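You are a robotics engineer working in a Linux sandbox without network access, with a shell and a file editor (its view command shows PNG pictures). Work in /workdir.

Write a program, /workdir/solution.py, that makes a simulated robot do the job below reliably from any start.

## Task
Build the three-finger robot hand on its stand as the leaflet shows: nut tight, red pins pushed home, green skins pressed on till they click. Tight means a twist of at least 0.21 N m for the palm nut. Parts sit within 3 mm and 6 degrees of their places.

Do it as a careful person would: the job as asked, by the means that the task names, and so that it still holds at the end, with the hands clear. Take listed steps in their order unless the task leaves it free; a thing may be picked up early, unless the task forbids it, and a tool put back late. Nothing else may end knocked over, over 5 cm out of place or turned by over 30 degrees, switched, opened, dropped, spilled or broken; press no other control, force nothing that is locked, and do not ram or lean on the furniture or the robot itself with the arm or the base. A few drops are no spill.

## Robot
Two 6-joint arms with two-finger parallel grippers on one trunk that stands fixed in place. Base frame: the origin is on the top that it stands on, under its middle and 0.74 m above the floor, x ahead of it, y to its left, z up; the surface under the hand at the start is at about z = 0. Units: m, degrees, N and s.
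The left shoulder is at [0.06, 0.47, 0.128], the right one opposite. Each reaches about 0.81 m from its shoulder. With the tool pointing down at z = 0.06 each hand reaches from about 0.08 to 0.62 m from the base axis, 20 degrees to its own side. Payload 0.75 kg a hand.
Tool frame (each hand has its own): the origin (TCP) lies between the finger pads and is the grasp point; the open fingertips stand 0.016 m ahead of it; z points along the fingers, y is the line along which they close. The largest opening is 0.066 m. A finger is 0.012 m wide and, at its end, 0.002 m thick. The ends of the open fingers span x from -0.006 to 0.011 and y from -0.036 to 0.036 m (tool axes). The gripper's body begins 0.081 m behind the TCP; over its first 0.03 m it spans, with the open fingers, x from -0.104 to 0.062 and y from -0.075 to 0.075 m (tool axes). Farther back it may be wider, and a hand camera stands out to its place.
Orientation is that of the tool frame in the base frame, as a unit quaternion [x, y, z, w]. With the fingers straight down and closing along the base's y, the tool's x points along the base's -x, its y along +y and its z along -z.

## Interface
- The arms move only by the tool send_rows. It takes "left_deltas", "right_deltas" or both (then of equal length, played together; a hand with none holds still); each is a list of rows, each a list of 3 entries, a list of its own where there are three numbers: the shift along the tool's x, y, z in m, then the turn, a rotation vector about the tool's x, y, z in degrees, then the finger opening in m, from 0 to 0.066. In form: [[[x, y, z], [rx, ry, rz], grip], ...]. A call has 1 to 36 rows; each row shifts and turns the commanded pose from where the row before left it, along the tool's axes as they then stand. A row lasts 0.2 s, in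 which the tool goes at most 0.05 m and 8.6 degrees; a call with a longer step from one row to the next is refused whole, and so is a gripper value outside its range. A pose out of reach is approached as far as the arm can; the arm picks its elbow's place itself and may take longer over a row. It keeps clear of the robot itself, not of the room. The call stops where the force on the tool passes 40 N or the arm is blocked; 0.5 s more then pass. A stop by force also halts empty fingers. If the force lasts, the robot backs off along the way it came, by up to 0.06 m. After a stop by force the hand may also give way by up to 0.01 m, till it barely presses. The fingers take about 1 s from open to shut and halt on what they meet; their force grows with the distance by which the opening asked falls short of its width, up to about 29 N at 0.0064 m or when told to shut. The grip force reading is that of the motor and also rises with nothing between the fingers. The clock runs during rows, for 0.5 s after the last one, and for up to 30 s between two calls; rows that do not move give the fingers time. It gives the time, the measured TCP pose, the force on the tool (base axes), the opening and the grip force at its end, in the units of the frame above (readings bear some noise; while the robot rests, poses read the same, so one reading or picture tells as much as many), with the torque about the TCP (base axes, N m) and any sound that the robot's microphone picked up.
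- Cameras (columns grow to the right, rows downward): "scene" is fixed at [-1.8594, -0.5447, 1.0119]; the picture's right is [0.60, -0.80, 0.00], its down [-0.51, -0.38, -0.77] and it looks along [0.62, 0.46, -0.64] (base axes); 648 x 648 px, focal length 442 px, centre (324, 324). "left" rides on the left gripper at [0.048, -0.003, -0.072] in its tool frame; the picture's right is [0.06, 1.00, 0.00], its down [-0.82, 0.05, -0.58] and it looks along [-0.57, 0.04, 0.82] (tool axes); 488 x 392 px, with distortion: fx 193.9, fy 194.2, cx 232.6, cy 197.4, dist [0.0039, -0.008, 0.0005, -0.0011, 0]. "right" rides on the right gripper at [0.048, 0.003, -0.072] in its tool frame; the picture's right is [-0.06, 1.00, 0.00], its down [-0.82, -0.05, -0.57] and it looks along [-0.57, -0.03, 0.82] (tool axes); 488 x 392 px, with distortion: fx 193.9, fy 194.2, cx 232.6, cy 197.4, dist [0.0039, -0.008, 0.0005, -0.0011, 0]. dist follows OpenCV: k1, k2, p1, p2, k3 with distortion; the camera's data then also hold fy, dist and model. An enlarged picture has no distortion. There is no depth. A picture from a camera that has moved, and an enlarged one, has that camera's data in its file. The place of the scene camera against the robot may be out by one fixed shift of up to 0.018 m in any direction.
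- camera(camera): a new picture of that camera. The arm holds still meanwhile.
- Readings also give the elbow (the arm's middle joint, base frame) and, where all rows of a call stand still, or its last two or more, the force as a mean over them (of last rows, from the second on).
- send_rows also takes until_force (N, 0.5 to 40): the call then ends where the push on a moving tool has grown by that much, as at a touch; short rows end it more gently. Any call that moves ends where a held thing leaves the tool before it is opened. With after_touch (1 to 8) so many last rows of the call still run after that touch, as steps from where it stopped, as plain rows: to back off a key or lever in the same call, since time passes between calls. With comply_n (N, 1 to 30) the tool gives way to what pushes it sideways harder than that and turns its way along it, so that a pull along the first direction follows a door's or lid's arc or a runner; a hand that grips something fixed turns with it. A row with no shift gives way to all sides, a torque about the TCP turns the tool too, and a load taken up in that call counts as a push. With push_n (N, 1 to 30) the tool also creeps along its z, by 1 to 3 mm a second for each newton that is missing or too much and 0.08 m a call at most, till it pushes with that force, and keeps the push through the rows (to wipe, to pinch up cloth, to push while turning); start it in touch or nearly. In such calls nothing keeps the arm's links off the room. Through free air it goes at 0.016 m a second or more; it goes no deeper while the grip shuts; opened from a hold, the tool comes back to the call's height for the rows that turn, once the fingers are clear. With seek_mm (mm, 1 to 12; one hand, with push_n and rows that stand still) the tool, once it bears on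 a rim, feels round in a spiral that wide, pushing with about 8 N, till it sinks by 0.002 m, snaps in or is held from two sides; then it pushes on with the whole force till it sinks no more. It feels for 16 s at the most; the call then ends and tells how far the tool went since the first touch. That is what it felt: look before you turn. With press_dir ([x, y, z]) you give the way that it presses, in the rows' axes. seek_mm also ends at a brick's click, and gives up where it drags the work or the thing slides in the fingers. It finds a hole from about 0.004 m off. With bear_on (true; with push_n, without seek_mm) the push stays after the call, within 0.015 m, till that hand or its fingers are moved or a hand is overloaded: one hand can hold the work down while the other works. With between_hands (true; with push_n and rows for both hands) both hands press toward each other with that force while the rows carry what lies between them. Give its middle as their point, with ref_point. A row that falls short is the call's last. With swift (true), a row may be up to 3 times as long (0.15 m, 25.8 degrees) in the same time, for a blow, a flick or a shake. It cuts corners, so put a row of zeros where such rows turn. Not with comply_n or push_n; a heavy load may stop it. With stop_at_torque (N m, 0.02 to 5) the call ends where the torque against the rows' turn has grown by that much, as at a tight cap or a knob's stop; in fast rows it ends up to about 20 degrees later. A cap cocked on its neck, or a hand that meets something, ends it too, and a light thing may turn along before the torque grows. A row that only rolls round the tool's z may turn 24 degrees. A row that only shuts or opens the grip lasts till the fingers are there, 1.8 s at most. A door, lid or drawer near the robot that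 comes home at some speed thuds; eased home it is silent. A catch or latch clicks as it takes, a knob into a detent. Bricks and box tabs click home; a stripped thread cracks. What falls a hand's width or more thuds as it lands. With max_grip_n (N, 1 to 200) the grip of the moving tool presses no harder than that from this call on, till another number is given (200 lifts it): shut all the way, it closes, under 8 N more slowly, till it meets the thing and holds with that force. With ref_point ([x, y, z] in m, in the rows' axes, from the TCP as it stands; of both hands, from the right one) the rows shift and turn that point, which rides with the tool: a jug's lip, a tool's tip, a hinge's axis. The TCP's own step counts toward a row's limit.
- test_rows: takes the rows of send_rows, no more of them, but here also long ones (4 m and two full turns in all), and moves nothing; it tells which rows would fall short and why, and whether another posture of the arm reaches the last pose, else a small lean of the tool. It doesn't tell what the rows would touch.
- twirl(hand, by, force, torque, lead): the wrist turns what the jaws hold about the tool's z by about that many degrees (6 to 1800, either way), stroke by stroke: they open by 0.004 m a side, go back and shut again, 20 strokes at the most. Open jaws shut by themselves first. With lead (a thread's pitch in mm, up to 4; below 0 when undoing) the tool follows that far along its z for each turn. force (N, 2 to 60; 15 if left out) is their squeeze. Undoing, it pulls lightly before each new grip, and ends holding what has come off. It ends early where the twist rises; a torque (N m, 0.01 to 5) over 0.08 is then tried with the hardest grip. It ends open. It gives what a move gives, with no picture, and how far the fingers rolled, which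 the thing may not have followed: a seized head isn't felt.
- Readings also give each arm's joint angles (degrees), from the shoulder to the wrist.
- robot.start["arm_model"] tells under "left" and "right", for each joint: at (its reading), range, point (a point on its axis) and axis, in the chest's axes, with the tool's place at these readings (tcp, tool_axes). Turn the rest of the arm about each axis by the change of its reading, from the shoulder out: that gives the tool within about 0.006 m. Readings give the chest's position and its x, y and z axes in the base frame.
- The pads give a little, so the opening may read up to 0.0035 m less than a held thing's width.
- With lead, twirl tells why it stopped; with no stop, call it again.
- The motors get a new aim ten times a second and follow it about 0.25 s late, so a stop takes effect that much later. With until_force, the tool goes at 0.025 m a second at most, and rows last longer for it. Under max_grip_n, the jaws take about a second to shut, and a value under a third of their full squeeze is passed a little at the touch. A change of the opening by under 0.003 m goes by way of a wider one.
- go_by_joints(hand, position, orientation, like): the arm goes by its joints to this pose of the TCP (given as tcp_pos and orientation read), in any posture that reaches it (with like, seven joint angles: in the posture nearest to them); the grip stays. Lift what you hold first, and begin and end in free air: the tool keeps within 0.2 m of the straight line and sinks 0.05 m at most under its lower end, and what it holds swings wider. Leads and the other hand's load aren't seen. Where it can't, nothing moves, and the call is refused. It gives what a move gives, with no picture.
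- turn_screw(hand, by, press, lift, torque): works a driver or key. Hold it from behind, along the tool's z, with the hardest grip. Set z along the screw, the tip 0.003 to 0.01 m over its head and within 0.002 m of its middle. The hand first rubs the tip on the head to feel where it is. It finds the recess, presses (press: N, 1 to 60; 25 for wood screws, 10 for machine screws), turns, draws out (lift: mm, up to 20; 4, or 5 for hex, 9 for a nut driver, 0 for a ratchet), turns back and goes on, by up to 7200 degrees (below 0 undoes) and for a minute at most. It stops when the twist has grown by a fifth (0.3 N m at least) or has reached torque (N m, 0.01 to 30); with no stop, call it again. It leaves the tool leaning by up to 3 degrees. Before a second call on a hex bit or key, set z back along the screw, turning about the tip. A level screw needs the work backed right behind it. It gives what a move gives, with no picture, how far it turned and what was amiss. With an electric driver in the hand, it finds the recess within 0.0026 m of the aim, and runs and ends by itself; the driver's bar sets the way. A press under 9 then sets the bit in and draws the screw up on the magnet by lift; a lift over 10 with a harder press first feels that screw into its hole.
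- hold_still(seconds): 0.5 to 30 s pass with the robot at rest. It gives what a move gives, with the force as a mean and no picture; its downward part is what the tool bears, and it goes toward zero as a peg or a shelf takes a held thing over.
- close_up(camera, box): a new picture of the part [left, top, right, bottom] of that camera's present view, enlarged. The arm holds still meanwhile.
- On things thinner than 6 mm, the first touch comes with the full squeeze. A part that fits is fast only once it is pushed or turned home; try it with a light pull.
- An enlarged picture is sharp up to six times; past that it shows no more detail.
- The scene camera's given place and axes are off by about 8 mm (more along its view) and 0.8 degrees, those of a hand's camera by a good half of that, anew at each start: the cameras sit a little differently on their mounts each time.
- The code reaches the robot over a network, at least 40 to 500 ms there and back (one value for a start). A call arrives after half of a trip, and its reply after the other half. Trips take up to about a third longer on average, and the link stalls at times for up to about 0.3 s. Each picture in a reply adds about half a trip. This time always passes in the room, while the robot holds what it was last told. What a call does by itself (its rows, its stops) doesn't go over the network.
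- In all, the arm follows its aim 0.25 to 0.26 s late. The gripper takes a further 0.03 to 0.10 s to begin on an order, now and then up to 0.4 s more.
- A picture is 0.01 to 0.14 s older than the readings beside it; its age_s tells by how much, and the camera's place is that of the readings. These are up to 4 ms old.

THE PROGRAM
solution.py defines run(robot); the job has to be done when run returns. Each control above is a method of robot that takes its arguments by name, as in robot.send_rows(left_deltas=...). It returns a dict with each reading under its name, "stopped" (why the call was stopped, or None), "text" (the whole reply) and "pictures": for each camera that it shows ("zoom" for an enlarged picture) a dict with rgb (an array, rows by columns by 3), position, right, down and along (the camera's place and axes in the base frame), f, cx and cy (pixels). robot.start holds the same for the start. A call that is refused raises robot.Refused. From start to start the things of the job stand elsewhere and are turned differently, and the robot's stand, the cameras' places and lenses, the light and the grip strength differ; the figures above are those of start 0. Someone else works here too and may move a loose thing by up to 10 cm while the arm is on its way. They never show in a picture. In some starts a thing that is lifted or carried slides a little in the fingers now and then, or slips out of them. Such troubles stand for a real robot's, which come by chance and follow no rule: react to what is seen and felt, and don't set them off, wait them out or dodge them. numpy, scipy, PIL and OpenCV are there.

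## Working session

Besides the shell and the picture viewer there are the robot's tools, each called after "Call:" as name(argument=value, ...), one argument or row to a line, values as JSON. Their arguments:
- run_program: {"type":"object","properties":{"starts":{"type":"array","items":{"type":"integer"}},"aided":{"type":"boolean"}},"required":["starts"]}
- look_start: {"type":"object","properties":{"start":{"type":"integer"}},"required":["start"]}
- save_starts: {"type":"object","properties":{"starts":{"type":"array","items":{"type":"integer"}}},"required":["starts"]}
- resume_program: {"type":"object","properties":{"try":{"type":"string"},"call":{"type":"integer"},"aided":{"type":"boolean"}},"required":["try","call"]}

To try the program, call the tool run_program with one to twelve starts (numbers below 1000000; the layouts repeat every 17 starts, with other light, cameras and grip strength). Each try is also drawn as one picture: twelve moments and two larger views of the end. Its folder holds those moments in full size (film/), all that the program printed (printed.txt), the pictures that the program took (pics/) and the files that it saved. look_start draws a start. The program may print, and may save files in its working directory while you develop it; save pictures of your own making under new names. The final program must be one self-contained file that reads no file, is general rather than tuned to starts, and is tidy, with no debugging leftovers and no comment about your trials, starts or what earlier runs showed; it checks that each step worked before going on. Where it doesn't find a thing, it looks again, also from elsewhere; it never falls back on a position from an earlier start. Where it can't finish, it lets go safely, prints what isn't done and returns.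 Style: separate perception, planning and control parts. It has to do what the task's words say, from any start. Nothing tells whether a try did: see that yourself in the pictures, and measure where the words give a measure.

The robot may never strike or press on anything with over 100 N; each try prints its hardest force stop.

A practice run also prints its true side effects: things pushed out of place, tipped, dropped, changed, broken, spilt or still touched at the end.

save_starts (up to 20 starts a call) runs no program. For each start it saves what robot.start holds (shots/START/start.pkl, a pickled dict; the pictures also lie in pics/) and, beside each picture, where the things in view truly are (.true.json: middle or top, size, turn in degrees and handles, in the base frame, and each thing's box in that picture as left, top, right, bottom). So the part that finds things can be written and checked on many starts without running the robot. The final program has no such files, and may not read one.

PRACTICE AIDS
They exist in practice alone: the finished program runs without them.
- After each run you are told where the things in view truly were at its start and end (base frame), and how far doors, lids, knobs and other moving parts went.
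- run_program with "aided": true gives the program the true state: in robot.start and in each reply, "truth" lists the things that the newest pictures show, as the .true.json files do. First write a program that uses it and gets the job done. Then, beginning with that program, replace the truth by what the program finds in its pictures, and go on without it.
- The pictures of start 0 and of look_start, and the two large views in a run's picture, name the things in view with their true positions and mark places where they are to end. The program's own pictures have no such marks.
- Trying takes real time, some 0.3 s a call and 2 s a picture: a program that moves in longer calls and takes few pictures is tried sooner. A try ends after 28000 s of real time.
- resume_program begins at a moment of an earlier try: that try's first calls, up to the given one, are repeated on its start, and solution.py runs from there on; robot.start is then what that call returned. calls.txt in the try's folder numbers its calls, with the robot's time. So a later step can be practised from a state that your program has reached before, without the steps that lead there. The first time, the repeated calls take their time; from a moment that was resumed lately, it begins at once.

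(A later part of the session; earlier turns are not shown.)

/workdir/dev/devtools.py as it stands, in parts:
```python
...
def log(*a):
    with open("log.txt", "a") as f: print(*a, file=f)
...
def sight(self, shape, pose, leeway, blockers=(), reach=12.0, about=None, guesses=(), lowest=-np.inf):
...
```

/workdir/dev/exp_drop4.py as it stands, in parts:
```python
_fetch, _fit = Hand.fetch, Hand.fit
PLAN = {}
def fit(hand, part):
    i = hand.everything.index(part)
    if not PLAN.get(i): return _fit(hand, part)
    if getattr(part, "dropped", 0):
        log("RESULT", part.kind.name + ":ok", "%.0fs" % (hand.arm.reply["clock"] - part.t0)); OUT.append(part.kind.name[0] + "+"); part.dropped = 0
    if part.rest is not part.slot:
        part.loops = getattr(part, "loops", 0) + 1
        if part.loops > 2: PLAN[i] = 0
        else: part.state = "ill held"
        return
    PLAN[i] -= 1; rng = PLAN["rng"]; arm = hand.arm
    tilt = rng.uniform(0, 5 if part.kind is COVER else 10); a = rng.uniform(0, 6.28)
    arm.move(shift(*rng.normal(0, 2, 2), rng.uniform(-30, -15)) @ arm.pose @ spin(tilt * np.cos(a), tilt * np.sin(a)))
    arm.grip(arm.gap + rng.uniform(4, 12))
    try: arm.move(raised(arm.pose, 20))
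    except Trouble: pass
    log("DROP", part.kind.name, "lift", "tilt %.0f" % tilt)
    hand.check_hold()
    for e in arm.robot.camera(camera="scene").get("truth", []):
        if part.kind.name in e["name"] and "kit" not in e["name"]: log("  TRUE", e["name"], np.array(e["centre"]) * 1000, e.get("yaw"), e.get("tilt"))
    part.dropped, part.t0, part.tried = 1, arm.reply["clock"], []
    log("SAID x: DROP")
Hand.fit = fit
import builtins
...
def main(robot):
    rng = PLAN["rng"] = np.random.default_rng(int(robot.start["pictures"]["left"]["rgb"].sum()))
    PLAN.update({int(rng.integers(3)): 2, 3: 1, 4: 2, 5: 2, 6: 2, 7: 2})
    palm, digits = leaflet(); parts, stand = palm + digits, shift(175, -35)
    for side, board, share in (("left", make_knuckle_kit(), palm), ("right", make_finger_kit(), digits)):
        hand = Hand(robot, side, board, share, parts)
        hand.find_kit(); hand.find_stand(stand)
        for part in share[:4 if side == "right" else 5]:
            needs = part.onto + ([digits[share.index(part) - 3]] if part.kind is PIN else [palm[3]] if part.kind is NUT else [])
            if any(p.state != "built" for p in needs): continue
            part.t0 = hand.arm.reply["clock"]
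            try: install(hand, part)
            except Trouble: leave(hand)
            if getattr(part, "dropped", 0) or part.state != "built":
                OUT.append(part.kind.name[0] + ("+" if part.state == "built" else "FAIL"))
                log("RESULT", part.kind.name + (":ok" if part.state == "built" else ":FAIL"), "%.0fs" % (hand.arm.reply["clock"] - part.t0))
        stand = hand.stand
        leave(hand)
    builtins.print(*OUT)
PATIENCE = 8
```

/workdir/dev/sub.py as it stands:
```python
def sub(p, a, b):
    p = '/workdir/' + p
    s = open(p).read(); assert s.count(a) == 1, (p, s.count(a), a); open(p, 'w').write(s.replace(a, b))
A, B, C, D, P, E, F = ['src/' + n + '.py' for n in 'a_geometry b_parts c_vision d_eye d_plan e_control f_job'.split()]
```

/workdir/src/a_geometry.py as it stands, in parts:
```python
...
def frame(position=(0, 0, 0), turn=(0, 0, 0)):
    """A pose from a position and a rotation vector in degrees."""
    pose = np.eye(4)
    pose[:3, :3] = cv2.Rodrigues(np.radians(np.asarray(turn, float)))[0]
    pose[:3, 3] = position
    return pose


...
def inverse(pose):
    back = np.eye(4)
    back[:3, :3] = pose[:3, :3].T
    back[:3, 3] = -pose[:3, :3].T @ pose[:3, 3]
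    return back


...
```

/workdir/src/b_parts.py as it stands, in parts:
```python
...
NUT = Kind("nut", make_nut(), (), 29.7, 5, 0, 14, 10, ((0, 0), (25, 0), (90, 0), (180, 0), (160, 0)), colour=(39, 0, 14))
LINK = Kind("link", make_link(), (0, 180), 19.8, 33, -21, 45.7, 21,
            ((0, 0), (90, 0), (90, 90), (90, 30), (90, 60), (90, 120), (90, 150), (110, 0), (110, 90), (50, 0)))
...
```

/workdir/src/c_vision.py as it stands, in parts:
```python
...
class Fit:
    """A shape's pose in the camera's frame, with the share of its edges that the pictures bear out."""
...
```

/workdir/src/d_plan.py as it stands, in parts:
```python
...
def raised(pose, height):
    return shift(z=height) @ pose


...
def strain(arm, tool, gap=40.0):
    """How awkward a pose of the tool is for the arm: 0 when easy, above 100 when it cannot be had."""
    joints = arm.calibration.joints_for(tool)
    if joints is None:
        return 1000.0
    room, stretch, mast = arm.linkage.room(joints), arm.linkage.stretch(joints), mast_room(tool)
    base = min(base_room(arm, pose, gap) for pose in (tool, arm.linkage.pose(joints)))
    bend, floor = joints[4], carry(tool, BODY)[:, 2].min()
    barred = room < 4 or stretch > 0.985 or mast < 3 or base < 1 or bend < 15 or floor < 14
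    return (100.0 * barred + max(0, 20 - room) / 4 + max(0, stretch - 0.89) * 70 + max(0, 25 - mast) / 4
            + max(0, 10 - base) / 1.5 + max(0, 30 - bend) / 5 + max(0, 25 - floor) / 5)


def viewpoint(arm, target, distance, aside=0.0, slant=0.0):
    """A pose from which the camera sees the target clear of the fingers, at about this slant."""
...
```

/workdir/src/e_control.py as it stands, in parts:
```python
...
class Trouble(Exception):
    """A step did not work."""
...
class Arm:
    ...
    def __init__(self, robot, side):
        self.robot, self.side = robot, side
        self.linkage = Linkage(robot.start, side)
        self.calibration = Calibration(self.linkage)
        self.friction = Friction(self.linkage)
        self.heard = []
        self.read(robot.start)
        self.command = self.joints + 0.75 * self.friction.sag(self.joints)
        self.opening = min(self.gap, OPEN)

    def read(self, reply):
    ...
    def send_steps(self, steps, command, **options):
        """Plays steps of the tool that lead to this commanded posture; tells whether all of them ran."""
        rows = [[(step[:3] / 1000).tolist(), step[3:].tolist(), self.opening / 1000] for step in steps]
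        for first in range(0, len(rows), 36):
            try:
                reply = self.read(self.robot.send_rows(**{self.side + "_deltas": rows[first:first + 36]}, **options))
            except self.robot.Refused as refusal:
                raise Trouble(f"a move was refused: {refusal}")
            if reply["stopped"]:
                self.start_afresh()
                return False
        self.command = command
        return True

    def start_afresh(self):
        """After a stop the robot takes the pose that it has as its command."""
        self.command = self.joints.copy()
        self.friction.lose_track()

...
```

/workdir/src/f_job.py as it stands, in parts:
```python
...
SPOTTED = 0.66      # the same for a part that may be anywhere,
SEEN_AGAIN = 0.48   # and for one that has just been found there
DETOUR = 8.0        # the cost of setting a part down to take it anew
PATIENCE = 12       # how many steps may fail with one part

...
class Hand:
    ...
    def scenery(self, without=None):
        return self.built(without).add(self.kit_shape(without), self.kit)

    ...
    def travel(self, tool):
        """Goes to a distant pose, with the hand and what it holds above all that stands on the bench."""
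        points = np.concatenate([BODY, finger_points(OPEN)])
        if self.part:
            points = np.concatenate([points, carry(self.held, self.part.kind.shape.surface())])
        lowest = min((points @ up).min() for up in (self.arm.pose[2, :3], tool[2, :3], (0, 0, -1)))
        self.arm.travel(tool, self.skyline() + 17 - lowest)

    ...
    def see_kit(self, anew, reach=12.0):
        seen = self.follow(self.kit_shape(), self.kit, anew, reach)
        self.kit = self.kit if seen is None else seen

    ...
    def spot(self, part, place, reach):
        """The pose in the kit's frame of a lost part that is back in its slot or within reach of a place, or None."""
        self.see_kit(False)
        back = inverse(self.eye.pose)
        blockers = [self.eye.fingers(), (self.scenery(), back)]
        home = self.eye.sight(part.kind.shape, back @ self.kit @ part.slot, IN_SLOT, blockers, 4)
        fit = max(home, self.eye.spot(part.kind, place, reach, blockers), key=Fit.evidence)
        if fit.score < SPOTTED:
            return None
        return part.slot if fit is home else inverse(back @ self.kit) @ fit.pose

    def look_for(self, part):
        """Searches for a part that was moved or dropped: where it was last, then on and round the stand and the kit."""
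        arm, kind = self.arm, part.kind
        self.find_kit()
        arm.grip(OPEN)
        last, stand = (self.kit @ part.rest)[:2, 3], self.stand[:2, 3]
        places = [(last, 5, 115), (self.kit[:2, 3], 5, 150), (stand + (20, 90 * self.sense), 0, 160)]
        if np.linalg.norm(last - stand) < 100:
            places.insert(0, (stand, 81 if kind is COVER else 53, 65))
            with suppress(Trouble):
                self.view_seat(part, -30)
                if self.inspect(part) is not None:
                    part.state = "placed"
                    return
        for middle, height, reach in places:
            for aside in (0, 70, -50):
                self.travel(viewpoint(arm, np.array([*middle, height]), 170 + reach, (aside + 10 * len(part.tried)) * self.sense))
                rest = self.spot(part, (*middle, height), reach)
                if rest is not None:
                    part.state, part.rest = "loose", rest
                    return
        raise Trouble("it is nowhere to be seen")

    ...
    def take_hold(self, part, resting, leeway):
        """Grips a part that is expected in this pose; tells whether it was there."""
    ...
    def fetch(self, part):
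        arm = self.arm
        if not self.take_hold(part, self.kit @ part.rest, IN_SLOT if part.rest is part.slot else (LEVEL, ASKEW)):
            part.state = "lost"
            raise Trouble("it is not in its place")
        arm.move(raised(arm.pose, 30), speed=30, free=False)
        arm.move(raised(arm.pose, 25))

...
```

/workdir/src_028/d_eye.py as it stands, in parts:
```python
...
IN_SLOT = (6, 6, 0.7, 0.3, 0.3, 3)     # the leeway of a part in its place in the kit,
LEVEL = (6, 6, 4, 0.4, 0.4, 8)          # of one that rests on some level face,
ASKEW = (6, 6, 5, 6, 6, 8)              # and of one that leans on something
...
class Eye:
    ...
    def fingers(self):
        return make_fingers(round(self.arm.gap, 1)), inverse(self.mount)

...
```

View /tmp/m.png

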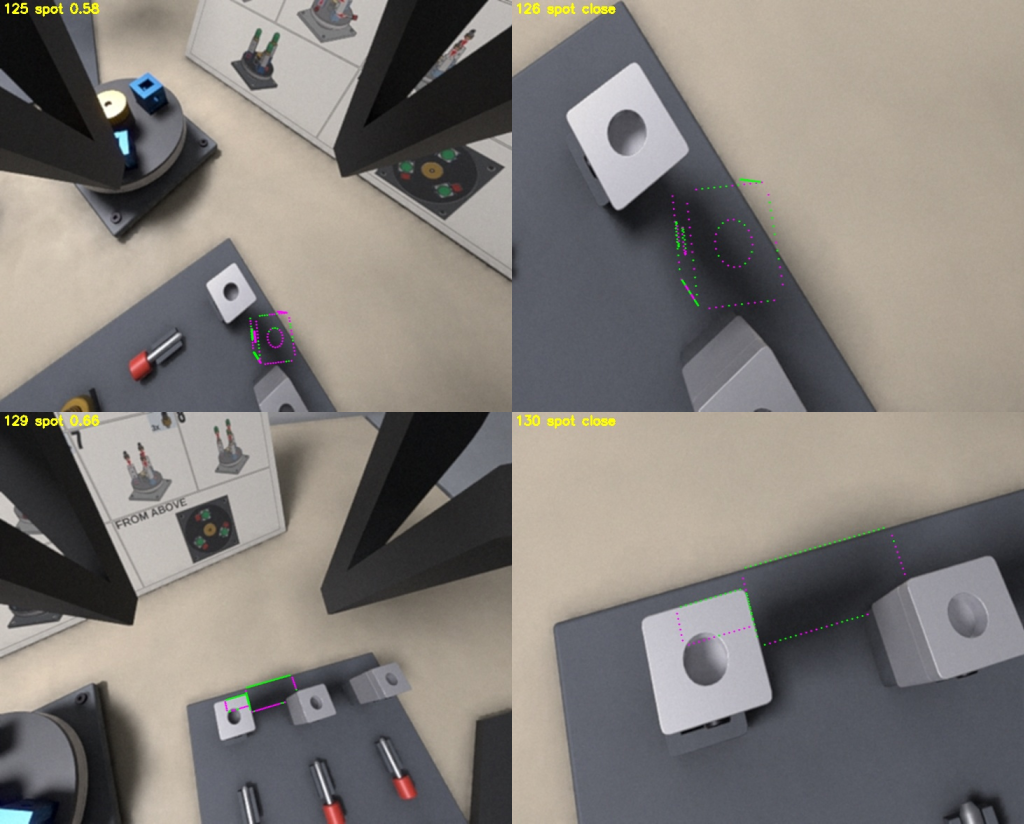

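```bash
cd /workdir && python3 - <<'EOF'
import sys; sys.path.insert(0,'dev')
from sub import *
sub(F,'''        """The pose in the kit's frame of a lost part that is back in its slot or within reach of a place, or None."""
        self.see_kit(False)
        back = inverse(self.eye.pose)
        blockers = [self.eye.fingers(), (self.scenery(), back)]
        home = self.eye.sight(part.kind.shape, back @ self.kit @ part.slot, IN_SLOT, blockers, 4)
        fit = max(home, self.eye.spot(part.kind, place, reach, blockers), key=Fit.evidence)
        if fit.score < SPOTTED:
            return None
        return part.slot if fit is home else inverse(back @ self.kit) @ fit.pose
''','''        """How well a lost part shows in its slot or within reach of a place, and its pose in the kit's frame."""
        self.see_kit(False)
        back, kind = inverse(self.eye.pose), part.kind
        blockers, kit = [self.eye.fingers(), (self.scenery(), back)], back @ self.kit
        fits = [self.eye.sight(kind.shape, kit @ part.slot, IN_SLOT, blockers, 4), self.eye.spot(kind, place, reach, blockers)]
        if kind is LINK:    # it may stand on the rim of its socket
            fits.append(self.eye.sight(kind.shape, kit @ raised(part.slot, kind.plunge), IN_SLOT, blockers, 8))
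        fit = max(fits, key=Fit.evidence)
        return fit.score, part.slot if fit is fits[0] else inverse(kit) @ fit.pose
''')
sub(F,'''            for aside in (0, 70, -50):
                self.travel(viewpoint(arm, np.array([*middle, height]), 170 + reach, (aside + 10 * len(part.tried)) * self.sense))
                rest = self.spot(part, (*middle, height), reach)
                if rest is not None:
                    part.state, part.rest = "loose", rest
                    return
''','''            best, place = SPOTTED, np.array([*middle, height])
            for aside in (0, 70, -50):
                self.travel(viewpoint(arm, place, 170 + reach, (aside + 10 * len(part.tried)) * self.sense))
                score, rest = self.spot(part, place, reach)
                if score > best:
                    best, part.rest = score, rest
                if best > SURE:
                    break
            if best > SPOTTED:
                part.state = "loose"
                return
''')
sub(F,'''SEEN_AGAIN = 0.48   # and for one that has just been found there
''','''SEEN_AGAIN = 0.48   # and for one that has just been found there
SURE = 0.73         # the share at which a search needs no second look
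''')
sub(F,'''        arm = self.arm
        if not self.take_hold(part, self.kit @ part.rest, IN_SLOT if part.rest is part.slot else (LEVEL, ASKEW)):
''','''        arm, leeway = self.arm, IN_SLOT
        if part.rest is not part.slot:      # if anything goes amiss with it, it is looked for anew
            part.state, leeway = "lost", (LEVEL, ASKEW)
        if not self.take_hold(part, self.kit @ part.rest, leeway):
''')
sub(E,'''        self.heard = []
''','''        self.heard = []
        self.shunned = []       # postures that the robot would not take
''')
sub(E,'''                self.start_afresh()
                raise Trouble("a move fell short")
''','''                self.shunned.append(path[-1])
                self.start_afresh()
                raise Trouble("a move fell short")
''')
sub(P,'''    return (100.0 * barred + max(0, 20 - room) / 4 + max(0, stretch - 0.89) * 70 + max(0, 25 - mast) / 4
''','''    refusals = sum(np.abs(joints - other).max() < 12 for other in arm.shunned)
    return (100.0 * barred + 40 * refusals + max(0, 20 - room) / 4 + max(0, stretch - 0.89) * 70 + max(0, 25 - mast) / 4
''')
EOF
grep -h "^SAID\|^TROUBLE" runs/028_start*/log.txt runs/026_start*/log.txt | cut -c1-60 | sort | uniq -c; cat dev/build.sh; cat dev/plantest.py | head -30
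```

```text
      2 TROUBLE in aim it is not to be seen in the fingers
      2 TROUBLE in fetch a move was stopped: stopped in row 10 (left
      1 TROUBLE in fetch a move was stopped: stopped in row 10 (righ
      2 TROUBLE in fetch a move was stopped: stopped in row 11 (righ
      1 TROUBLE in fetch a move was stopped: stopped in row 3 (right
      1 TROUBLE in fetch a move was stopped: stopped in row 8 (left 
      1 TROUBLE in fetch a move was stopped: stopped in row 9 (left 
      1 TROUBLE in fetch a move was stopped: stopped in row 9 (right
      3 TROUBLE in fetch it is not in its place
      2 TROUBLE in finish it is not on its seat
      2 TROUBLE in finish it was not seated
      1 TROUBLE in finish the stand had to be found anew
      6 TROUBLE in fit it does not go in
      2 TROUBLE in fit it is not to be seen in the fingers
     12 TROUBLE in inspect the stand had to be found anew
     11 TROUBLE in look_for the stand had to be found anew
#!/bin/bash
# build.sh [files...] [runs/X/ck_name_N.bin]
cd /workdir; cat src/*.py > solution.py
for f in "$@"; do
  case $f in
    *.bin) n=${f##*_}; echo "RESUME = (${n%.bin}, '$(base64 -w0 $f)')" >> solution.py;;
    *) cat $f >> solution.py;;
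  esac
done
python3 -m py_compile solution.py && echo built
import sys, json, time; sys.path.insert(0,'/workdir/dev')
from lib import *
class R: pass
def layout(n):
    r=R(); r.start=pickle.load(open('/workdir/shots/%d/start.pkl'%n,'rb'))
    th=[]
    for c in ('scene','left','right'): th+=json.load(open('/workdir/shots/%d/pics/000_%s.true.json'%(n,c)))['things']
    g=lambda name:[t for t in th if t['name']==name]
    P=lambda t:shift(t['centre'][0]*1000,t['centre'][1]*1000)@spin(z=t['yaw'])
    st=P(g('palm stand')[0])@spin(z=90)
    A=P(g('palm cover')[0])@shift(38,-38.2)
    if g('finger kit board'): Bk=P(g('finger kit board')[0])
    else:
        ls=sorted(g('finger link'),key=lambda t:t['centre'][1]); Bk=P(ls[-1])@shift(62,-80)
    return r,st,A,Bk
if __name__=='__main__':
  for n in map(int,sys.argv[1:]):
    r,st,A,Bk=layout(n)
    palm,digits=leaflet(); parts=palm+digits
    out=[]; t0=time.time()
    for side,kit,share in (('left',A,palm),('right',Bk,digits)):
        h=Hand.__new__(Hand); h.arm=Arm(r,side); h.everything=parts; h.stand=st; h.kit=kit; h.parts=share; h.board=make_knuckle_kit() if side=='left' else make_finger_kit()
        for p in share:
            try:
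                cl=Clutter(h.scenery(without=p)); onward=partial(h.onward,p,cl)
                g,w,state=choose_grasp(h.arm,p,kit@p.slot,cl,onward)
                tool=kit@p.slot@g
                c,seat=onward(inverse(g)); cr=cl.crowding(tool,w+p.kind.spare); SPARE=p.kind.spare
                s=strain(h.arm,tool,w+SPARE)
                out.append('%s%d/%d%s'%(p.kind.name[:2],s,c,'(%d,%d)'%(180-lean(tool),base_room(h.arm,tool,w+SPARE)) if s>1 else '(%d)'%(180-lean(tool)) if lean(tool)<179 else '')+('C%d'%cr if cr>0.5 else '')+('Y60' if p.kind is COVER and abs(wrap(heading(g)-180,120))>10 else ''))
```

```bash
cd /workdir && for f in runs/028_start*/log.txt runs/026_start*/log.txt; do awk -v f=${f:5:12} '/^PART/{p=$2" "$3} /^TROUBLE in fetch a move was stopped/{w=1; printf "%s %s %s | ", f, p, substr($0,45,70)} w&&/^SPOT/{print substr($0,11,60); w=0}' $f; done; cat > dev/exp_drop5.py <<'EOF'
EOF
python3 - <<'EOF'
s=open('/workdir/dev/exp_drop4.py').read()
s=s.replace("PLAN.update({int(rng.integers(3)): 2, 3: 1, 4: 2, 5: 2, 6: 2, 7: 2})","PLAN.update({4: 1, 5: 1, 6: 1, 7: 1})")
s=s.replace("PATIENCE = 8\n","").replace("PATIENCE = 8","")
s=s.replace("share[:4 if side == \"right\" else 5]","share[:3 if side == \"right\" else 5]")
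# go on dropping the nut until it has landed upside down (three times at most)
s=s.replace('''        if part.kind.name in e["name"] and "kit" not in e["name"]: log("  TRUE", e["name"], np.array(e["centre"]) * 1000, e.get("yaw"), e.get("tilt"))
''','''        if part.kind.name in e["name"] and "kit" not in e["name"]:
            log("  TRUE", e["name"], np.array(e["centre"]) * 1000, e.get("yaw"), e.get("tilt"))
            if part.kind is NUT and e.get("tilt", 0) < 60 and PLAN.setdefault("again", 0) < 2: PLAN["again"] += 1; PLAN[i] = 1; part.loops = 0
''')
s=s.replace('''    if not PLAN.get(i): return _fit(hand, part)''','''    if not PLAN.get(i): return _fit(hand, part)''')
open('/workdir/dev/exp_drop5.py','w').write(s)
EOF
dev/build.sh dev/devtools.py dev/exp_drop5.py; python3 dev/plantest.py 0 7 | cut -c1-250
```

```text
028_start146 link 7  in row 10 (right hand): the held thing left the tool; the commanded p | score 0.60 n 171 [ 229.15 -345.11   30.32] lean 3 looks 4 28
028_start149 knuckle 1  in row 10 (left hand): the held thing left the tool; the commanded po | score 0.87 n 133 [ 31.64 224.31  28.17] lean 0 looks 1 3.1s
028_start149 cover 3  in row 10 (left hand): the held thing left the tool; the commanded po | score 0.90 n 261 [131.22 258.73  17.59] lean 0 looks 1 5.9s
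028_start150 pin 10  in row 3 (right hand): the force on the tool passed its limit at 40 N | 026_start121 link 6  in row 11 (right hand): the held thing left the tool; the commanded p | score 0.97 n 66 [ 214.62 -278.04   30.37    0.74    0.12   8
026_start122 knuckle 0  in row 9 (left hand): the held thing left the tool; the commanded pos | score 0.72 n 119 [ 55.46 280.79   3.51   0.94   0.06  87.12]
026_start122 knuckle 0  in row 8 (left hand): the held thing left the tool; the commanded pos | score 0.49 n 140 [ 86.11 253.    17.24 -75.97  75.37  64.43]
026_start122 link 6  in row 9 (right hand): the held thing left the tool; the commanded po | score 0.45 n 116 [ 208.48 -280.5    25.37    0.47   -0.36   
026_start125 link 6  in row 11 (right hand): the held thing left the tool; the commanded p | score 0.87 n 118 [ 227.25 -270.78   28.58    0.35   -0.47   
built
0 [ 119. -262.] kn0/1(10) kn0/0 kn0/2(20) co0/1(7) nu0/3 li0/0 li0/0 li0/0 pi0/5(14) pi0/0(18) pi0/1(17)C1 co0/0 co0/0 co0/0(10) sk0/0 sk0/0 sk0/0(10) 24s
7 [ 118. -265.] kn0/1(19) kn0/0 kn0/0(10) co0/2 nu0/1 li0/0 li0/1(10) li0/0 pi0/4(8) pi0/0(18) pi2/1(17,6)C1 co0/0 co0/0(10) co0/0(10) sk0/0 sk0/0(10) sk0/0(10) 46s
```

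Call:
run_program(
  starts=[184,185,186,187,188,189,190,191,192,193],
  aided=true,
)

```text
start 184: the program ran to its end; ended at 1603 s after 716 calls; force stops 0; side effects: none; picture: runs/032_start184/film.png
truly, at the start (base frame, m): palm stand middle [0.142, -0.037, 0.042], turned -90.0 degrees; palm cover middle [0.161, 0.265, 0.019], turned -91.0 degrees; knuckle middle [0.062, 0.296, 0.028], turned -91.0 degrees; finger link middle [0.199, -0.209, 0.042], turned -87.0 degrees; hinge pin middle [0.142, -0.212, 0.014], turned -87.0 degrees; knuckle middle [0.06, 0.23, 0.028], turned -91.0 degrees; finger link middle [0.203, -0.271, 0.042], turned -87.0 degrees; hinge pin middle [0.146, -0.274, 0.014], turned -87.0 degrees; knuckle middle [0.059, 0.164, 0.028], turned -91.0 degrees; finger link middle [0.206, -0.333, 0.042], turned -87.0 degrees; hinge pin middle [0.149, -0.336, 0.014], turned -87.0 degrees; fingertip skin middle [0.051, -0.342, 0.02], turned -87.0 degrees; backdrop cloth middle [0.324, 0.408, 0.02], its own corners [[0.223, 0.483, 0.005], [0.269, 0.387, 0.001], [0.374, 0.317, 0.001], [0.364, 0.528, 0.001]], 28% lying open; finger kit board middle [0.123, -0.275, 0.015], turned -87.0 degrees; robot hand leaflet middle [0.469, -0.088, 0.133], turned -104.0 degrees
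truly, at the end (base frame, m): palm stand middle [0.142, -0.037, 0.042], turned -90.0 degrees; palm cover middle [0.142, -0.037, 0.062], turned -90.0 degrees; knuckle middle [0.18, -0.037, 0.061], turned 0.0 degrees; finger link middle [0.181, -0.036, 0.094], turned -180.0 degrees; hinge pin middle [0.142, -0.213, 0.014], turned -87.0 degrees; sensor core middle [0.087, -0.216, 0.026], turned -87.0 degrees; knuckle middle [0.123, -0.004, 0.061], turned -60.0 degrees; finger link middle [0.123, -0.004, 0.094], turned 120.0 degrees; hinge pin middle [0.145, -0.274, 0.014], turned -87.0 degrees; sensor core middle [0.09, -0.278, 0.026], turned -87.0 degrees; knuckle middle [0.123, -0.07, 0.061], turned -120.0 degrees; finger link middle [0.123, -0.07, 0.094], turned -119.0 degrees; hinge pin middle [0.149, -0.337, 0.013], turned -84.0 degrees; sensor core middle [0.094, -0.34, 0.026], turned -87.0 degrees; palm nut middle [0.142, -0.037, 0.08], turned -22.0 degrees; fingertip skin middle [0.043, -0.218, 0.02], turned -87.0 degrees
n+ n+ l+ l+ l+

start 185: the program ran to its end; ended at 5163 s after 1776 calls; force stops 0; side effects: none; picture: runs/032_start185/film.png
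truly, at the start (base frame, m): palm stand middle [0.152, -0.042, 0.042], turned -114.0 degrees; palm cover middle [0.115, 0.251, 0.019], turned -87.0 degrees; knuckle middle [0.014, 0.275, 0.028], turned -87.0 degrees; finger link middle [0.21, -0.198, 0.042], turned -90.0 degrees; knuckle middle [0.017, 0.209, 0.028], turned -87.0 degrees; finger link middle [0.21, -0.26, 0.042], turned -90.0 degrees; hinge pin middle [0.153, -0.26, 0.014], turned -90.0 degrees; knuckle middle [0.02, 0.143, 0.028], turned -87.0 degrees; finger link middle [0.21, -0.322, 0.042], turned -90.0 degrees; hinge pin middle [0.153, -0.322, 0.014], turned -90.0 degrees; backdrop cloth middle [0.324, 0.408, 0.02], its own corners [[0.223, 0.483, 0.005], [0.269, 0.387, 0.001], [0.374, 0.317, 0.001], [0.364, 0.528, 0.001]], 28% lying open; finger kit board middle [0.13, -0.26, 0.015], turned -90.0 degrees
truly, at the end (base frame, m): palm stand middle [0.151, -0.038, 0.042], turned -117.0 degrees; palm cover middle [0.151, -0.038, 0.062], turned -117.0 degrees; finger link middle [0.185, -0.055, 0.094], turned -27.0 degrees; hinge pin middle [0.153, -0.198, 0.014], turned -90.0 degrees; sensor core middle [0.098, -0.198, 0.026], turned -90.0 degrees; knuckle middle [0.149, 0.0, 0.061], turned -86.0 degrees; finger link middle [0.259, -0.262, 0.034], turned 87.0 degrees; hinge pin middle [0.153, -0.26, 0.014], turned -90.0 degrees; sensor core middle [0.098, -0.26, 0.026], turned -90.0 degrees; knuckle middle [0.119, -0.059, 0.061], turned -148.0 degrees; finger link middle [0.119, -0.059, 0.094], turned 32.0 degrees; hinge pin middle [0.152, -0.322, 0.014], turned -90.0 degrees; sensor core middle [0.097, -0.322, 0.026], turned -90.0 degrees; palm nut middle [0.151, -0.038, 0.08], turned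 33.0 degrees; fingertip skin middle [0.054, -0.198, 0.02], turned -90.0 degrees; fingertip skin middle [0.054, -0.26, 0.02], turned -90.0 degrees
n+ n+ nFAIL l+ lFAIL l+

start 186: the program ran to its end; ended at 1500 s after 687 calls; force stops 0; side effects: none; picture: runs/032_start186/film.png
truly, at the start (base frame, m): palm stand middle [0.195, -0.025, 0.042], turned -69.0 degrees; palm cover middle [0.186, 0.241, 0.019], turned -92.0 degrees; knuckle middle [0.087, 0.272, 0.028], turned -92.0 degrees; finger link middle [0.194, -0.212, 0.042], turned -89.0 degrees; knuckle middle [0.085, 0.206, 0.028], turned -92.0 degrees; finger link middle [0.195, -0.274, 0.042], turned -89.0 degrees; knuckle middle [0.082, 0.14, 0.028], turned -92.0 degrees; finger link middle [0.196, -0.336, 0.042], turned -89.0 degrees; backdrop cloth middle [0.324, 0.408, 0.02], its own corners [[0.223, 0.483, 0.005], [0.269, 0.387, 0.001], [0.374, 0.317, 0.001], [0.364, 0.528, 0.001]], 28% lying open; finger kit board middle [0.115, -0.276, 0.015], turned -89.0 degrees
truly, at the end (base frame, m): palm stand middle [0.196, -0.024, 0.042], turned -68.0 degrees; palm cover middle [0.196, -0.024, 0.062], turned -68.0 degrees; knuckle middle [0.232, -0.009, 0.061], turned 22.0 degrees; finger link middle [0.231, -0.01, 0.094], turned -158.0 degrees; hinge pin middle [0.137, -0.214, 0.014], turned -89.0 degrees; sensor core middle [0.082, -0.215, 0.026], turned -89.0 degrees; knuckle middle [0.166, 0.0, 0.061], turned -38.0 degrees; finger link middle [0.166, 0.0, 0.094], turned 142.0 degrees; hinge pin middle [0.138, -0.276, 0.014], turned -89.0 degrees; sensor core middle [0.083, -0.277, 0.026], turned -89.0 degrees; knuckle middle [0.191, -0.061, 0.061], turned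 -98.0 degrees; finger link middle [0.191, -0.061, 0.094], turned -98.0 degrees; hinge pin middle [0.139, -0.338, 0.014], turned -89.0 degrees; sensor core middle [0.084, -0.339, 0.026], turned -89.0 degrees; palm nut middle [0.196, -0.024, 0.08], turned 10.0 degrees; fingertip skin middle [0.038, -0.216, 0.02], turned -89.0 degrees
n+ l+ l+ l+

start 187: the program ran to its end; ended at 1252 s after 632 calls; force stops 0; side effects: none; picture: runs/032_start187/film.png
truly, at the start (base frame, m): palm stand middle [0.183, -0.05, 0.042], turned -82.0 degrees; palm cover middle [0.128, 0.25, 0.019], turned -93.0 degrees; knuckle middle [0.03, 0.283, 0.028], turned -93.0 degrees; finger link middle [0.2, -0.202, 0.042], turned -91.0 degrees; hinge pin middle [0.143, -0.201, 0.014], turned -91.0 degrees; knuckle middle [0.027, 0.217, 0.028], turned -93.0 degrees; finger link middle [0.199, -0.264, 0.042], turned -91.0 degrees; hinge pin middle [0.142, -0.263, 0.014], turned -91.0 degrees; knuckle middle [0.024, 0.151, 0.028], turned -93.0 degrees; finger link middle [0.197, -0.326, 0.042], turned -91.0 degrees; hinge pin middle [0.14, -0.325, 0.014], turned -91.0 degrees; palm nut middle [0.14, 0.144, 0.014], turned -93.0 degrees; backdrop cloth middle [0.324, 0.408, 0.02], its own corners [[0.223, 0.483, 0.005], [0.269, 0.387, 0.001], [0.374, 0.317, 0.001], [0.364, 0.528, 0.001]], 28% lying open; robot hand leaflet middle [0.451, -0.154, 0.133], turned -108.0 degrees; finger kit board middle [0.119, -0.262, 0.015], turned -91.0 degrees; knuckle kit board middle [0.089, 0.214, 0.008], turned -93.0 degrees
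truly, at the end (base frame, m): palm stand middle [0.183, -0.05, 0.042], turned -82.0 degrees; palm cover middle [0.183, -0.05, 0.062], turned 38.0 degrees; finger link middle [0.22, -0.045, 0.094], turned -173.0 degrees; hinge pin middle [0.143, -0.202, 0.014], turned -92.0 degrees; sensor core middle [0.089, -0.201, 0.026], turned -92.0 degrees; finger link middle [0.16, -0.02, 0.094], turned 128.0 degrees; hinge pin middle [0.141, -0.264, 0.014], turned -92.0 degrees; sensor core middle [0.086, -0.263, 0.026], turned -92.0 degrees; knuckle middle [0.169, -0.085, 0.061], turned -112.0 degrees; finger link middle [0.168, -0.085, 0.094], turned -112.0 degrees; hinge pin middle [0.139, -0.326, 0.014], turned -92.0 degrees; sensor core middle [0.084, -0.325, 0.026], turned -92.0 degrees; palm nut middle [0.183, -0.05, 0.08], turned -157.0 degrees; fingertip skin middle [0.045, -0.199, 0.02], turned -92.0 degrees; fingertip skin middle [0.042, -0.261, 0.02], turned -92.0 degrees; fingertip skin middle [0.04, -0.323, 0.02], turned -92.0 degrees
n+ l+ l+ l+

start 188: the program ran to its end; ended at 1820 s after 845 calls; force stops 0; side effects: none; picture: runs/032_start188/film.png
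truly, at the start (base frame, m): palm stand middle [0.159, -0.057, 0.042], turned -75.0 degrees; palm cover middle [0.153, 0.257, 0.019], turned -94.0 degrees; knuckle middle [0.056, 0.292, 0.028], turned -94.0 degrees; finger link middle [0.224, -0.205, 0.042], turned -90.0 degrees; knuckle middle [0.05, 0.227, 0.028], turned -94.0 degrees; finger link middle [0.224, -0.267, 0.042], turned -90.0 degrees; knuckle middle [0.045, 0.161, 0.028], turned -94.0 degrees; finger link middle [0.224, -0.329, 0.042], turned -90.0 degrees; backdrop cloth middle [0.324, 0.408, 0.02], its own corners [[0.223, 0.483, 0.005], [0.269, 0.387, 0.001], [0.374, 0.317, 0.001], [0.364, 0.528, 0.001]], 28% lying open; finger kit board middle [0.144, -0.267, 0.015], turned -90.0 degrees; robot hand leaflet middle [0.437, -0.106, 0.133], turned -104.0 degrees
truly, at the end (base frame, m): palm stand middle [0.159, -0.057, 0.042], turned -75.0 degrees; palm cover middle [0.159, -0.057, 0.062], turned -75.0 degrees; finger link middle [0.196, -0.047, 0.094], turned -165.0 degrees; hinge pin middle [0.163, -0.205, 0.014], turned -90.0 degrees; sensor core middle [0.108, -0.205, 0.026], turned -91.0 degrees; knuckle middle [0.132, -0.031, 0.061], turned -45.0 degrees; finger link middle [0.132, -0.031, 0.094], turned 135.0 degrees; hinge pin middle [0.163, -0.267, 0.014], turned -90.0 degrees; sensor core middle [0.108, -0.267, 0.026], turned -90.0 degrees; knuckle middle [0.149, -0.094, 0.061], turned -106.0 degrees; finger link middle [0.149, -0.093, 0.094], turned -107.0 degrees; hinge pin middle [0.162, -0.329, 0.014], turned -90.0 degrees; sensor core middle [0.107, -0.329, 0.026], turned -90.0 degrees; fingertip skin middle [0.064, -0.204, 0.02], turned -91.0 degrees; fingertip skin middle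 [0.064, -0.266, 0.02], turned -90.0 degrees; fingertip skin middle [0.063, -0.328, 0.02], turned -90.0 degrees
n+ n+ nFAIL l+ l+ l+

start 189: the program ran to its end; ended at 3386 s after 1307 calls; force stops 0; side effects: none; picture: runs/032_start189/film.png
truly, at the start (base frame, m): palm stand middle [0.197, -0.037, 0.042], turned -67.0 degrees; palm cover middle [0.132, 0.238, 0.019], turned -94.0 degrees; knuckle middle [0.034, 0.273, 0.028], turned -94.0 degrees; finger link middle [0.225, -0.216, 0.042], turned -94.0 degrees; hinge pin middle [0.168, -0.212, 0.014], turned -94.0 degrees; knuckle middle [0.03, 0.207, 0.028], turned -94.0 degrees; finger link middle [0.22, -0.278, 0.042], turned -94.0 degrees; hinge pin middle [0.164, -0.274, 0.014], turned -94.0 degrees; knuckle middle [0.026, 0.141, 0.028], turned -94.0 degrees; finger link middle [0.216, -0.34, 0.042], turned -94.0 degrees; hinge pin middle [0.159, -0.336, 0.014], turned -94.0 degrees; backdrop cloth middle [0.324, 0.408, 0.02], its own corners [[0.223, 0.483, 0.005], [0.269, 0.387, 0.001], [0.374, 0.317, 0.001], [0.364, 0.528, 0.001]], 28% lying open; finger kit board middle [0.141, -0.272, 0.015], turned -94.0 degrees
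truly, at the end (base frame, m): palm stand middle [0.197, -0.037, 0.042], turned -67.0 degrees; palm cover middle [0.197, -0.037, 0.062], turned -67.0 degrees; knuckle middle [0.232, -0.022, 0.061], turned -157.0 degrees; finger link middle [0.233, -0.123, 0.01], turned -41.0 degrees; hinge pin middle [0.168, -0.212, 0.014], turned -94.0 degrees; sensor core middle [0.113, -0.208, 0.026], turned -94.0 degrees; knuckle middle [0.167, -0.013, 0.061], turned -37.0 degrees; finger link middle [0.167, -0.013, 0.094], turned -37.0 degrees; hinge pin middle [0.164, -0.274, 0.014], turned -91.0 degrees; sensor core middle [0.109, -0.27, 0.026], turned -94.0 degrees; knuckle middle [0.192, -0.075, 0.061], turned -97.0 degrees; finger link middle [0.192, -0.074, 0.094], turned 83.0 degrees; hinge pin middle [0.159, -0.335, 0.014], turned -97.0 degrees; sensor core middle [0.104, -0.332, 0.026], turned -94.0 degrees; fingertip skin middle [0.069, -0.205, 0.02], turned -94.0 degrees; fingertip skin middle [0.065, -0.267, 0.02], turned -94.0 degrees
nFAIL lFAIL l+ l+

start 190: the program ran to its end; ended at 1299 s after 594 calls; force stops 0; side effects: none; picture: runs/032_start190/film.png
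truly, at the start (base frame, m): palm stand middle [0.14, -0.011, 0.042], turned -101.0 degrees; palm cover middle [0.155, 0.242, 0.019], turned -94.0 degrees; knuckle middle [0.057, 0.276, 0.028], turned -94.0 degrees; finger link middle [0.206, -0.204, 0.042], turned -90.0 degrees; sensor core middle [0.094, -0.204, 0.026], turned -90.0 degrees; knuckle middle [0.052, 0.211, 0.028], turned -94.0 degrees; finger link middle [0.206, -0.266, 0.042], turned -90.0 degrees; knuckle middle [0.048, 0.145, 0.028], turned -94.0 degrees; finger link middle [0.206, -0.328, 0.042], turned -90.0 degrees; palm nut middle [0.165, 0.135, 0.014], turned -94.0 degrees; fingertip skin middle [0.05, -0.203, 0.02], turned -90.0 degrees; fingertip skin middle [0.05, -0.265, 0.02], turned -90.0 degrees; fingertip skin middle [0.05, -0.327, 0.02], turned -90.0 degrees; backdrop cloth middle [0.324, 0.408, 0.02], its own corners [[0.223, 0.483, 0.005], [0.269, 0.387, 0.001], [0.374, 0.317, 0.001], [0.364, 0.528, 0.001]], 28% lying open; finger kit board middle [0.126, -0.266, 0.015], turned -90.0 degrees; robot hand leaflet middle [0.444, -0.072, 0.133], turned -73.0 degrees
truly, at the end (base frame, m): palm stand middle [0.14, -0.01, 0.042], turned -101.0 degrees; palm cover middle [0.139, -0.01, 0.062], turned -101.0 degrees; finger link middle [0.177, -0.017, 0.094], turned -11.0 degrees; hinge pin middle [0.15, -0.204, 0.014], turned -90.0 degrees; sensor core middle [0.094, -0.204, 0.026], turned -90.0 degrees; knuckle middle [0.127, 0.026, 0.061], turned -71.0 degrees; finger link middle [0.127, 0.025, 0.094], turned 109.0 degrees; hinge pin middle [0.149, -0.266, 0.014], turned -90.0 degrees; sensor core middle [0.094, -0.266, 0.026], turned -90.0 degrees; knuckle middle [0.115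, -0.039, 0.061], turned -131.0 degrees; finger link middle [0.115, -0.039, 0.094], turned -131.0 degrees; hinge pin middle [0.149, -0.328, 0.014], turned -90.0 degrees; sensor core middle [0.094, -0.328, 0.026], turned -90.0 degrees; palm nut middle [0.14, -0.01, 0.08], turned 97.0 degrees; fingertip skin middle [0.05, -0.203, 0.02], turned -90.0 degrees; fingertip skin middle [0.05, -0.265, 0.02], turned -90.0 degrees
n+ l+ l+ l+

start 191: the program ran to its end; ended at 1566 s after 707 calls; force stops 0; side effects: none; picture: runs/032_start191/film.png
truly, at the start (base frame, m): palm stand middle [0.135, -0.04, 0.042], turned -92.0 degrees; palm cover middle [0.158, 0.248, 0.019], turned -98.0 degrees; knuckle middle [0.063, 0.289, 0.028], turned -98.0 degrees; finger link middle [0.179, -0.204, 0.042], turned -89.0 degrees; knuckle middle [0.054, 0.223, 0.028], turned -98.0 degrees; finger link middle [0.18, -0.266, 0.042], turned -89.0 degrees; knuckle middle [0.046, 0.158, 0.028], turned -98.0 degrees; finger link middle [0.181, -0.328, 0.042], turned -89.0 degrees; backdrop cloth middle [0.324, 0.408, 0.02], its own corners [[0.223, 0.483, 0.005], [0.269, 0.387, 0.001], [0.374, 0.317, 0.001], [0.364, 0.528, 0.001]], 28% lying open; finger kit board middle [0.1, -0.267, 0.015], turned -89.0 degrees
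truly, at the end (base frame, m): palm stand middle [0.135, -0.041, 0.042], turned -92.0 degrees; palm cover middle [0.135, -0.04, 0.062], turned -92.0 degrees; knuckle middle [0.173, -0.042, 0.061], turned 178.0 degrees; finger link middle [0.173, -0.042, 0.094], turned 178.0 degrees; hinge pin middle [0.123, -0.206, 0.013], turned -86.0 degrees; sensor core middle [0.068, -0.206, 0.026], turned -90.0 degrees; knuckle middle [0.117, -0.007, 0.061], turned -62.0 degrees; finger link middle [0.117, -0.007, 0.094], turned -62.0 degrees; hinge pin middle [0.124, -0.267, 0.014], turned -90.0 degrees; sensor core middle [0.068, -0.268, 0.026], turned -90.0 degrees; knuckle middle [0.115, -0.073, 0.061], turned -122.0 degrees; finger link middle [0.115, -0.073, 0.094], turned -122.0 degrees; hinge pin middle [0.124, -0.329, 0.014], turned -90.0 degrees; sensor core middle [0.069, -0.33, 0.026], turned -90.0 degrees; palm nut middle [0.135, -0.041, 0.08], turned 2.0 degrees; fingertip skin middle [0.024, -0.206, 0.02], turned -90.0 degrees
n+ l+ l+ l+

start 192: the program ran to its end; ended at 4100 s after 1395 calls; force stops 0; side effects: none; picture: runs/032_start192/film.png
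truly, at the start (base frame, m): palm stand middle [0.192, -0.032, 0.042], turned -74.0 degrees; palm cover middle [0.147, 0.237, 0.019], turned -103.0 degrees; knuckle middle [0.056, 0.286, 0.028], turned -103.0 degrees; finger link middle [0.204, -0.201, 0.042], turned -88.0 degrees; sensor core middle [0.092, -0.205, 0.026], turned -88.0 degrees; knuckle middle [0.041, 0.222, 0.028], turned -103.0 degrees; finger link middle [0.206, -0.263, 0.042], turned -88.0 degrees; knuckle middle [0.027, 0.158, 0.028], turned -103.0 degrees; finger link middle [0.208, -0.325, 0.042], turned -88.0 degrees; palm nut middle [0.141, 0.13, 0.014], turned -103.0 degrees; fingertip skin middle [0.048, -0.207, 0.02], turned -88.0 degrees; fingertip skin middle [0.05, -0.269, 0.02], turned -88.0 degrees; fingertip skin middle [0.052, -0.331, 0.02], turned -88.0 degrees; backdrop cloth middle [0.324, 0.408, 0.02], its own corners [[0.223, 0.483, 0.005], [0.269, 0.387, 0.001], [0.374, 0.317, 0.001], [0.364, 0.528, 0.001]], 28% lying open; robot hand leaflet middle [0.455, -0.1, 0.133], turned -74.0 degrees; finger kit board middle [0.126, -0.266, 0.015], turned -88.0 degrees
truly, at the end (base frame, m): palm stand middle [0.192, -0.032, 0.042], turned -75.0 degrees; palm cover middle [0.191, -0.032, 0.062], turned -75.0 degrees; knuckle middle [0.228, -0.021, 0.061], turned -165.0 degrees; finger link middle [0.228, -0.021, 0.094], turned -165.0 degrees; hinge pin middle [0.147, -0.203, 0.014], turned -88.0 degrees; sensor core middle [0.092, -0.205, 0.026], turned -88.0 degrees; knuckle middle [0.164, -0.005, 0.061], turned -44.0 degrees; finger link middle [0.207, -0.257, 0.063], turned 2.0 degrees; hinge pin middle [0.149, -0.265, 0.014], turned -88.0 degrees; sensor core middle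 [0.094, -0.267, 0.026], turned -88.0 degrees; knuckle middle [0.182, -0.069, 0.061], turned -104.0 degrees; finger link middle [0.182, -0.068, 0.094], turned 76.0 degrees; hinge pin middle [0.151, -0.327, 0.014], turned -88.0 degrees; sensor core middle [0.096, -0.329, 0.026], turned -88.0 degrees; palm nut middle [0.192, -0.032, 0.08], turned -73.0 degrees; fingertip skin middle [0.048, -0.207, 0.02], turned -88.0 degrees
n+ l+ lFAIL l+

start 193: the program ran to its end; ended at 2098 s after 913 calls; force stops 0; side effects: none; picture: runs/032_start193/film.png
truly, at the start (base frame, m): palm stand middle [0.144, -0.024, 0.042], turned -89.0 degrees; palm cover middle [0.116, 0.269, 0.019], turned -76.0 degrees; knuckle middle [0.012, 0.273, 0.028], turned -76.0 degrees; finger link middle [0.229, -0.215, 0.042], turned -90.0 degrees; knuckle middle [0.027, 0.209, 0.028], turned -76.0 degrees; finger link middle [0.229, -0.277, 0.042], turned -90.0 degrees; knuckle middle [0.043, 0.145, 0.028], turned -76.0 degrees; finger link middle [0.228, -0.339, 0.042], turned -90.0 degrees; fingertip skin middle [0.072, -0.339, 0.02], turned -90.0 degrees; backdrop cloth middle [0.324, 0.408, 0.02], its own corners [[0.223, 0.483, 0.005], [0.269, 0.387, 0.001], [0.374, 0.317, 0.001], [0.364, 0.528, 0.001]], 28% lying open; finger kit board middle [0.149, -0.277, 0.015], turned -90.0 degrees; robot hand leaflet middle [0.473, -0.041, 0.133], turned -98.0 degrees
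truly, at the end (base frame, m): palm stand middle [0.144, -0.023, 0.042], turned -89.0 degrees; palm cover middle [0.144, -0.023, 0.062], turned -89.0 degrees; knuckle middle [0.182, -0.023, 0.061], turned 2.0 degrees; finger link middle [0.183, -0.022, 0.094], turned -178.0 degrees; hinge pin middle [0.172, -0.215, 0.014], turned -91.0 degrees; sensor core middle [0.117, -0.215, 0.026], turned -90.0 degrees; knuckle middle [0.124, 0.009, 0.061], turned -58.0 degrees; finger link middle [0.125, 0.009, 0.094], turned 122.0 degrees; hinge pin middle [0.171, -0.277, 0.014], turned -90.0 degrees; sensor core middle [0.116, -0.277, 0.026], turned -90.0 degrees; knuckle middle [0.126, -0.057, 0.061], turned -118.0 degrees; finger link middle [0.126, -0.058, 0.094], turned -118.0 degrees; hinge pin middle [0.171, -0.339, 0.014], turned -90.0 degrees; sensor core middle [0.116, -0.339, 0.026], turned -90.0 degrees; palm nut middle [0.144, -0.023, 0.08], turned -11.0 degrees; fingertip skin middle [0.073, -0.215, 0.02], turned -90.0 degrees
n+ n+ n+ l+ l+ l+
```

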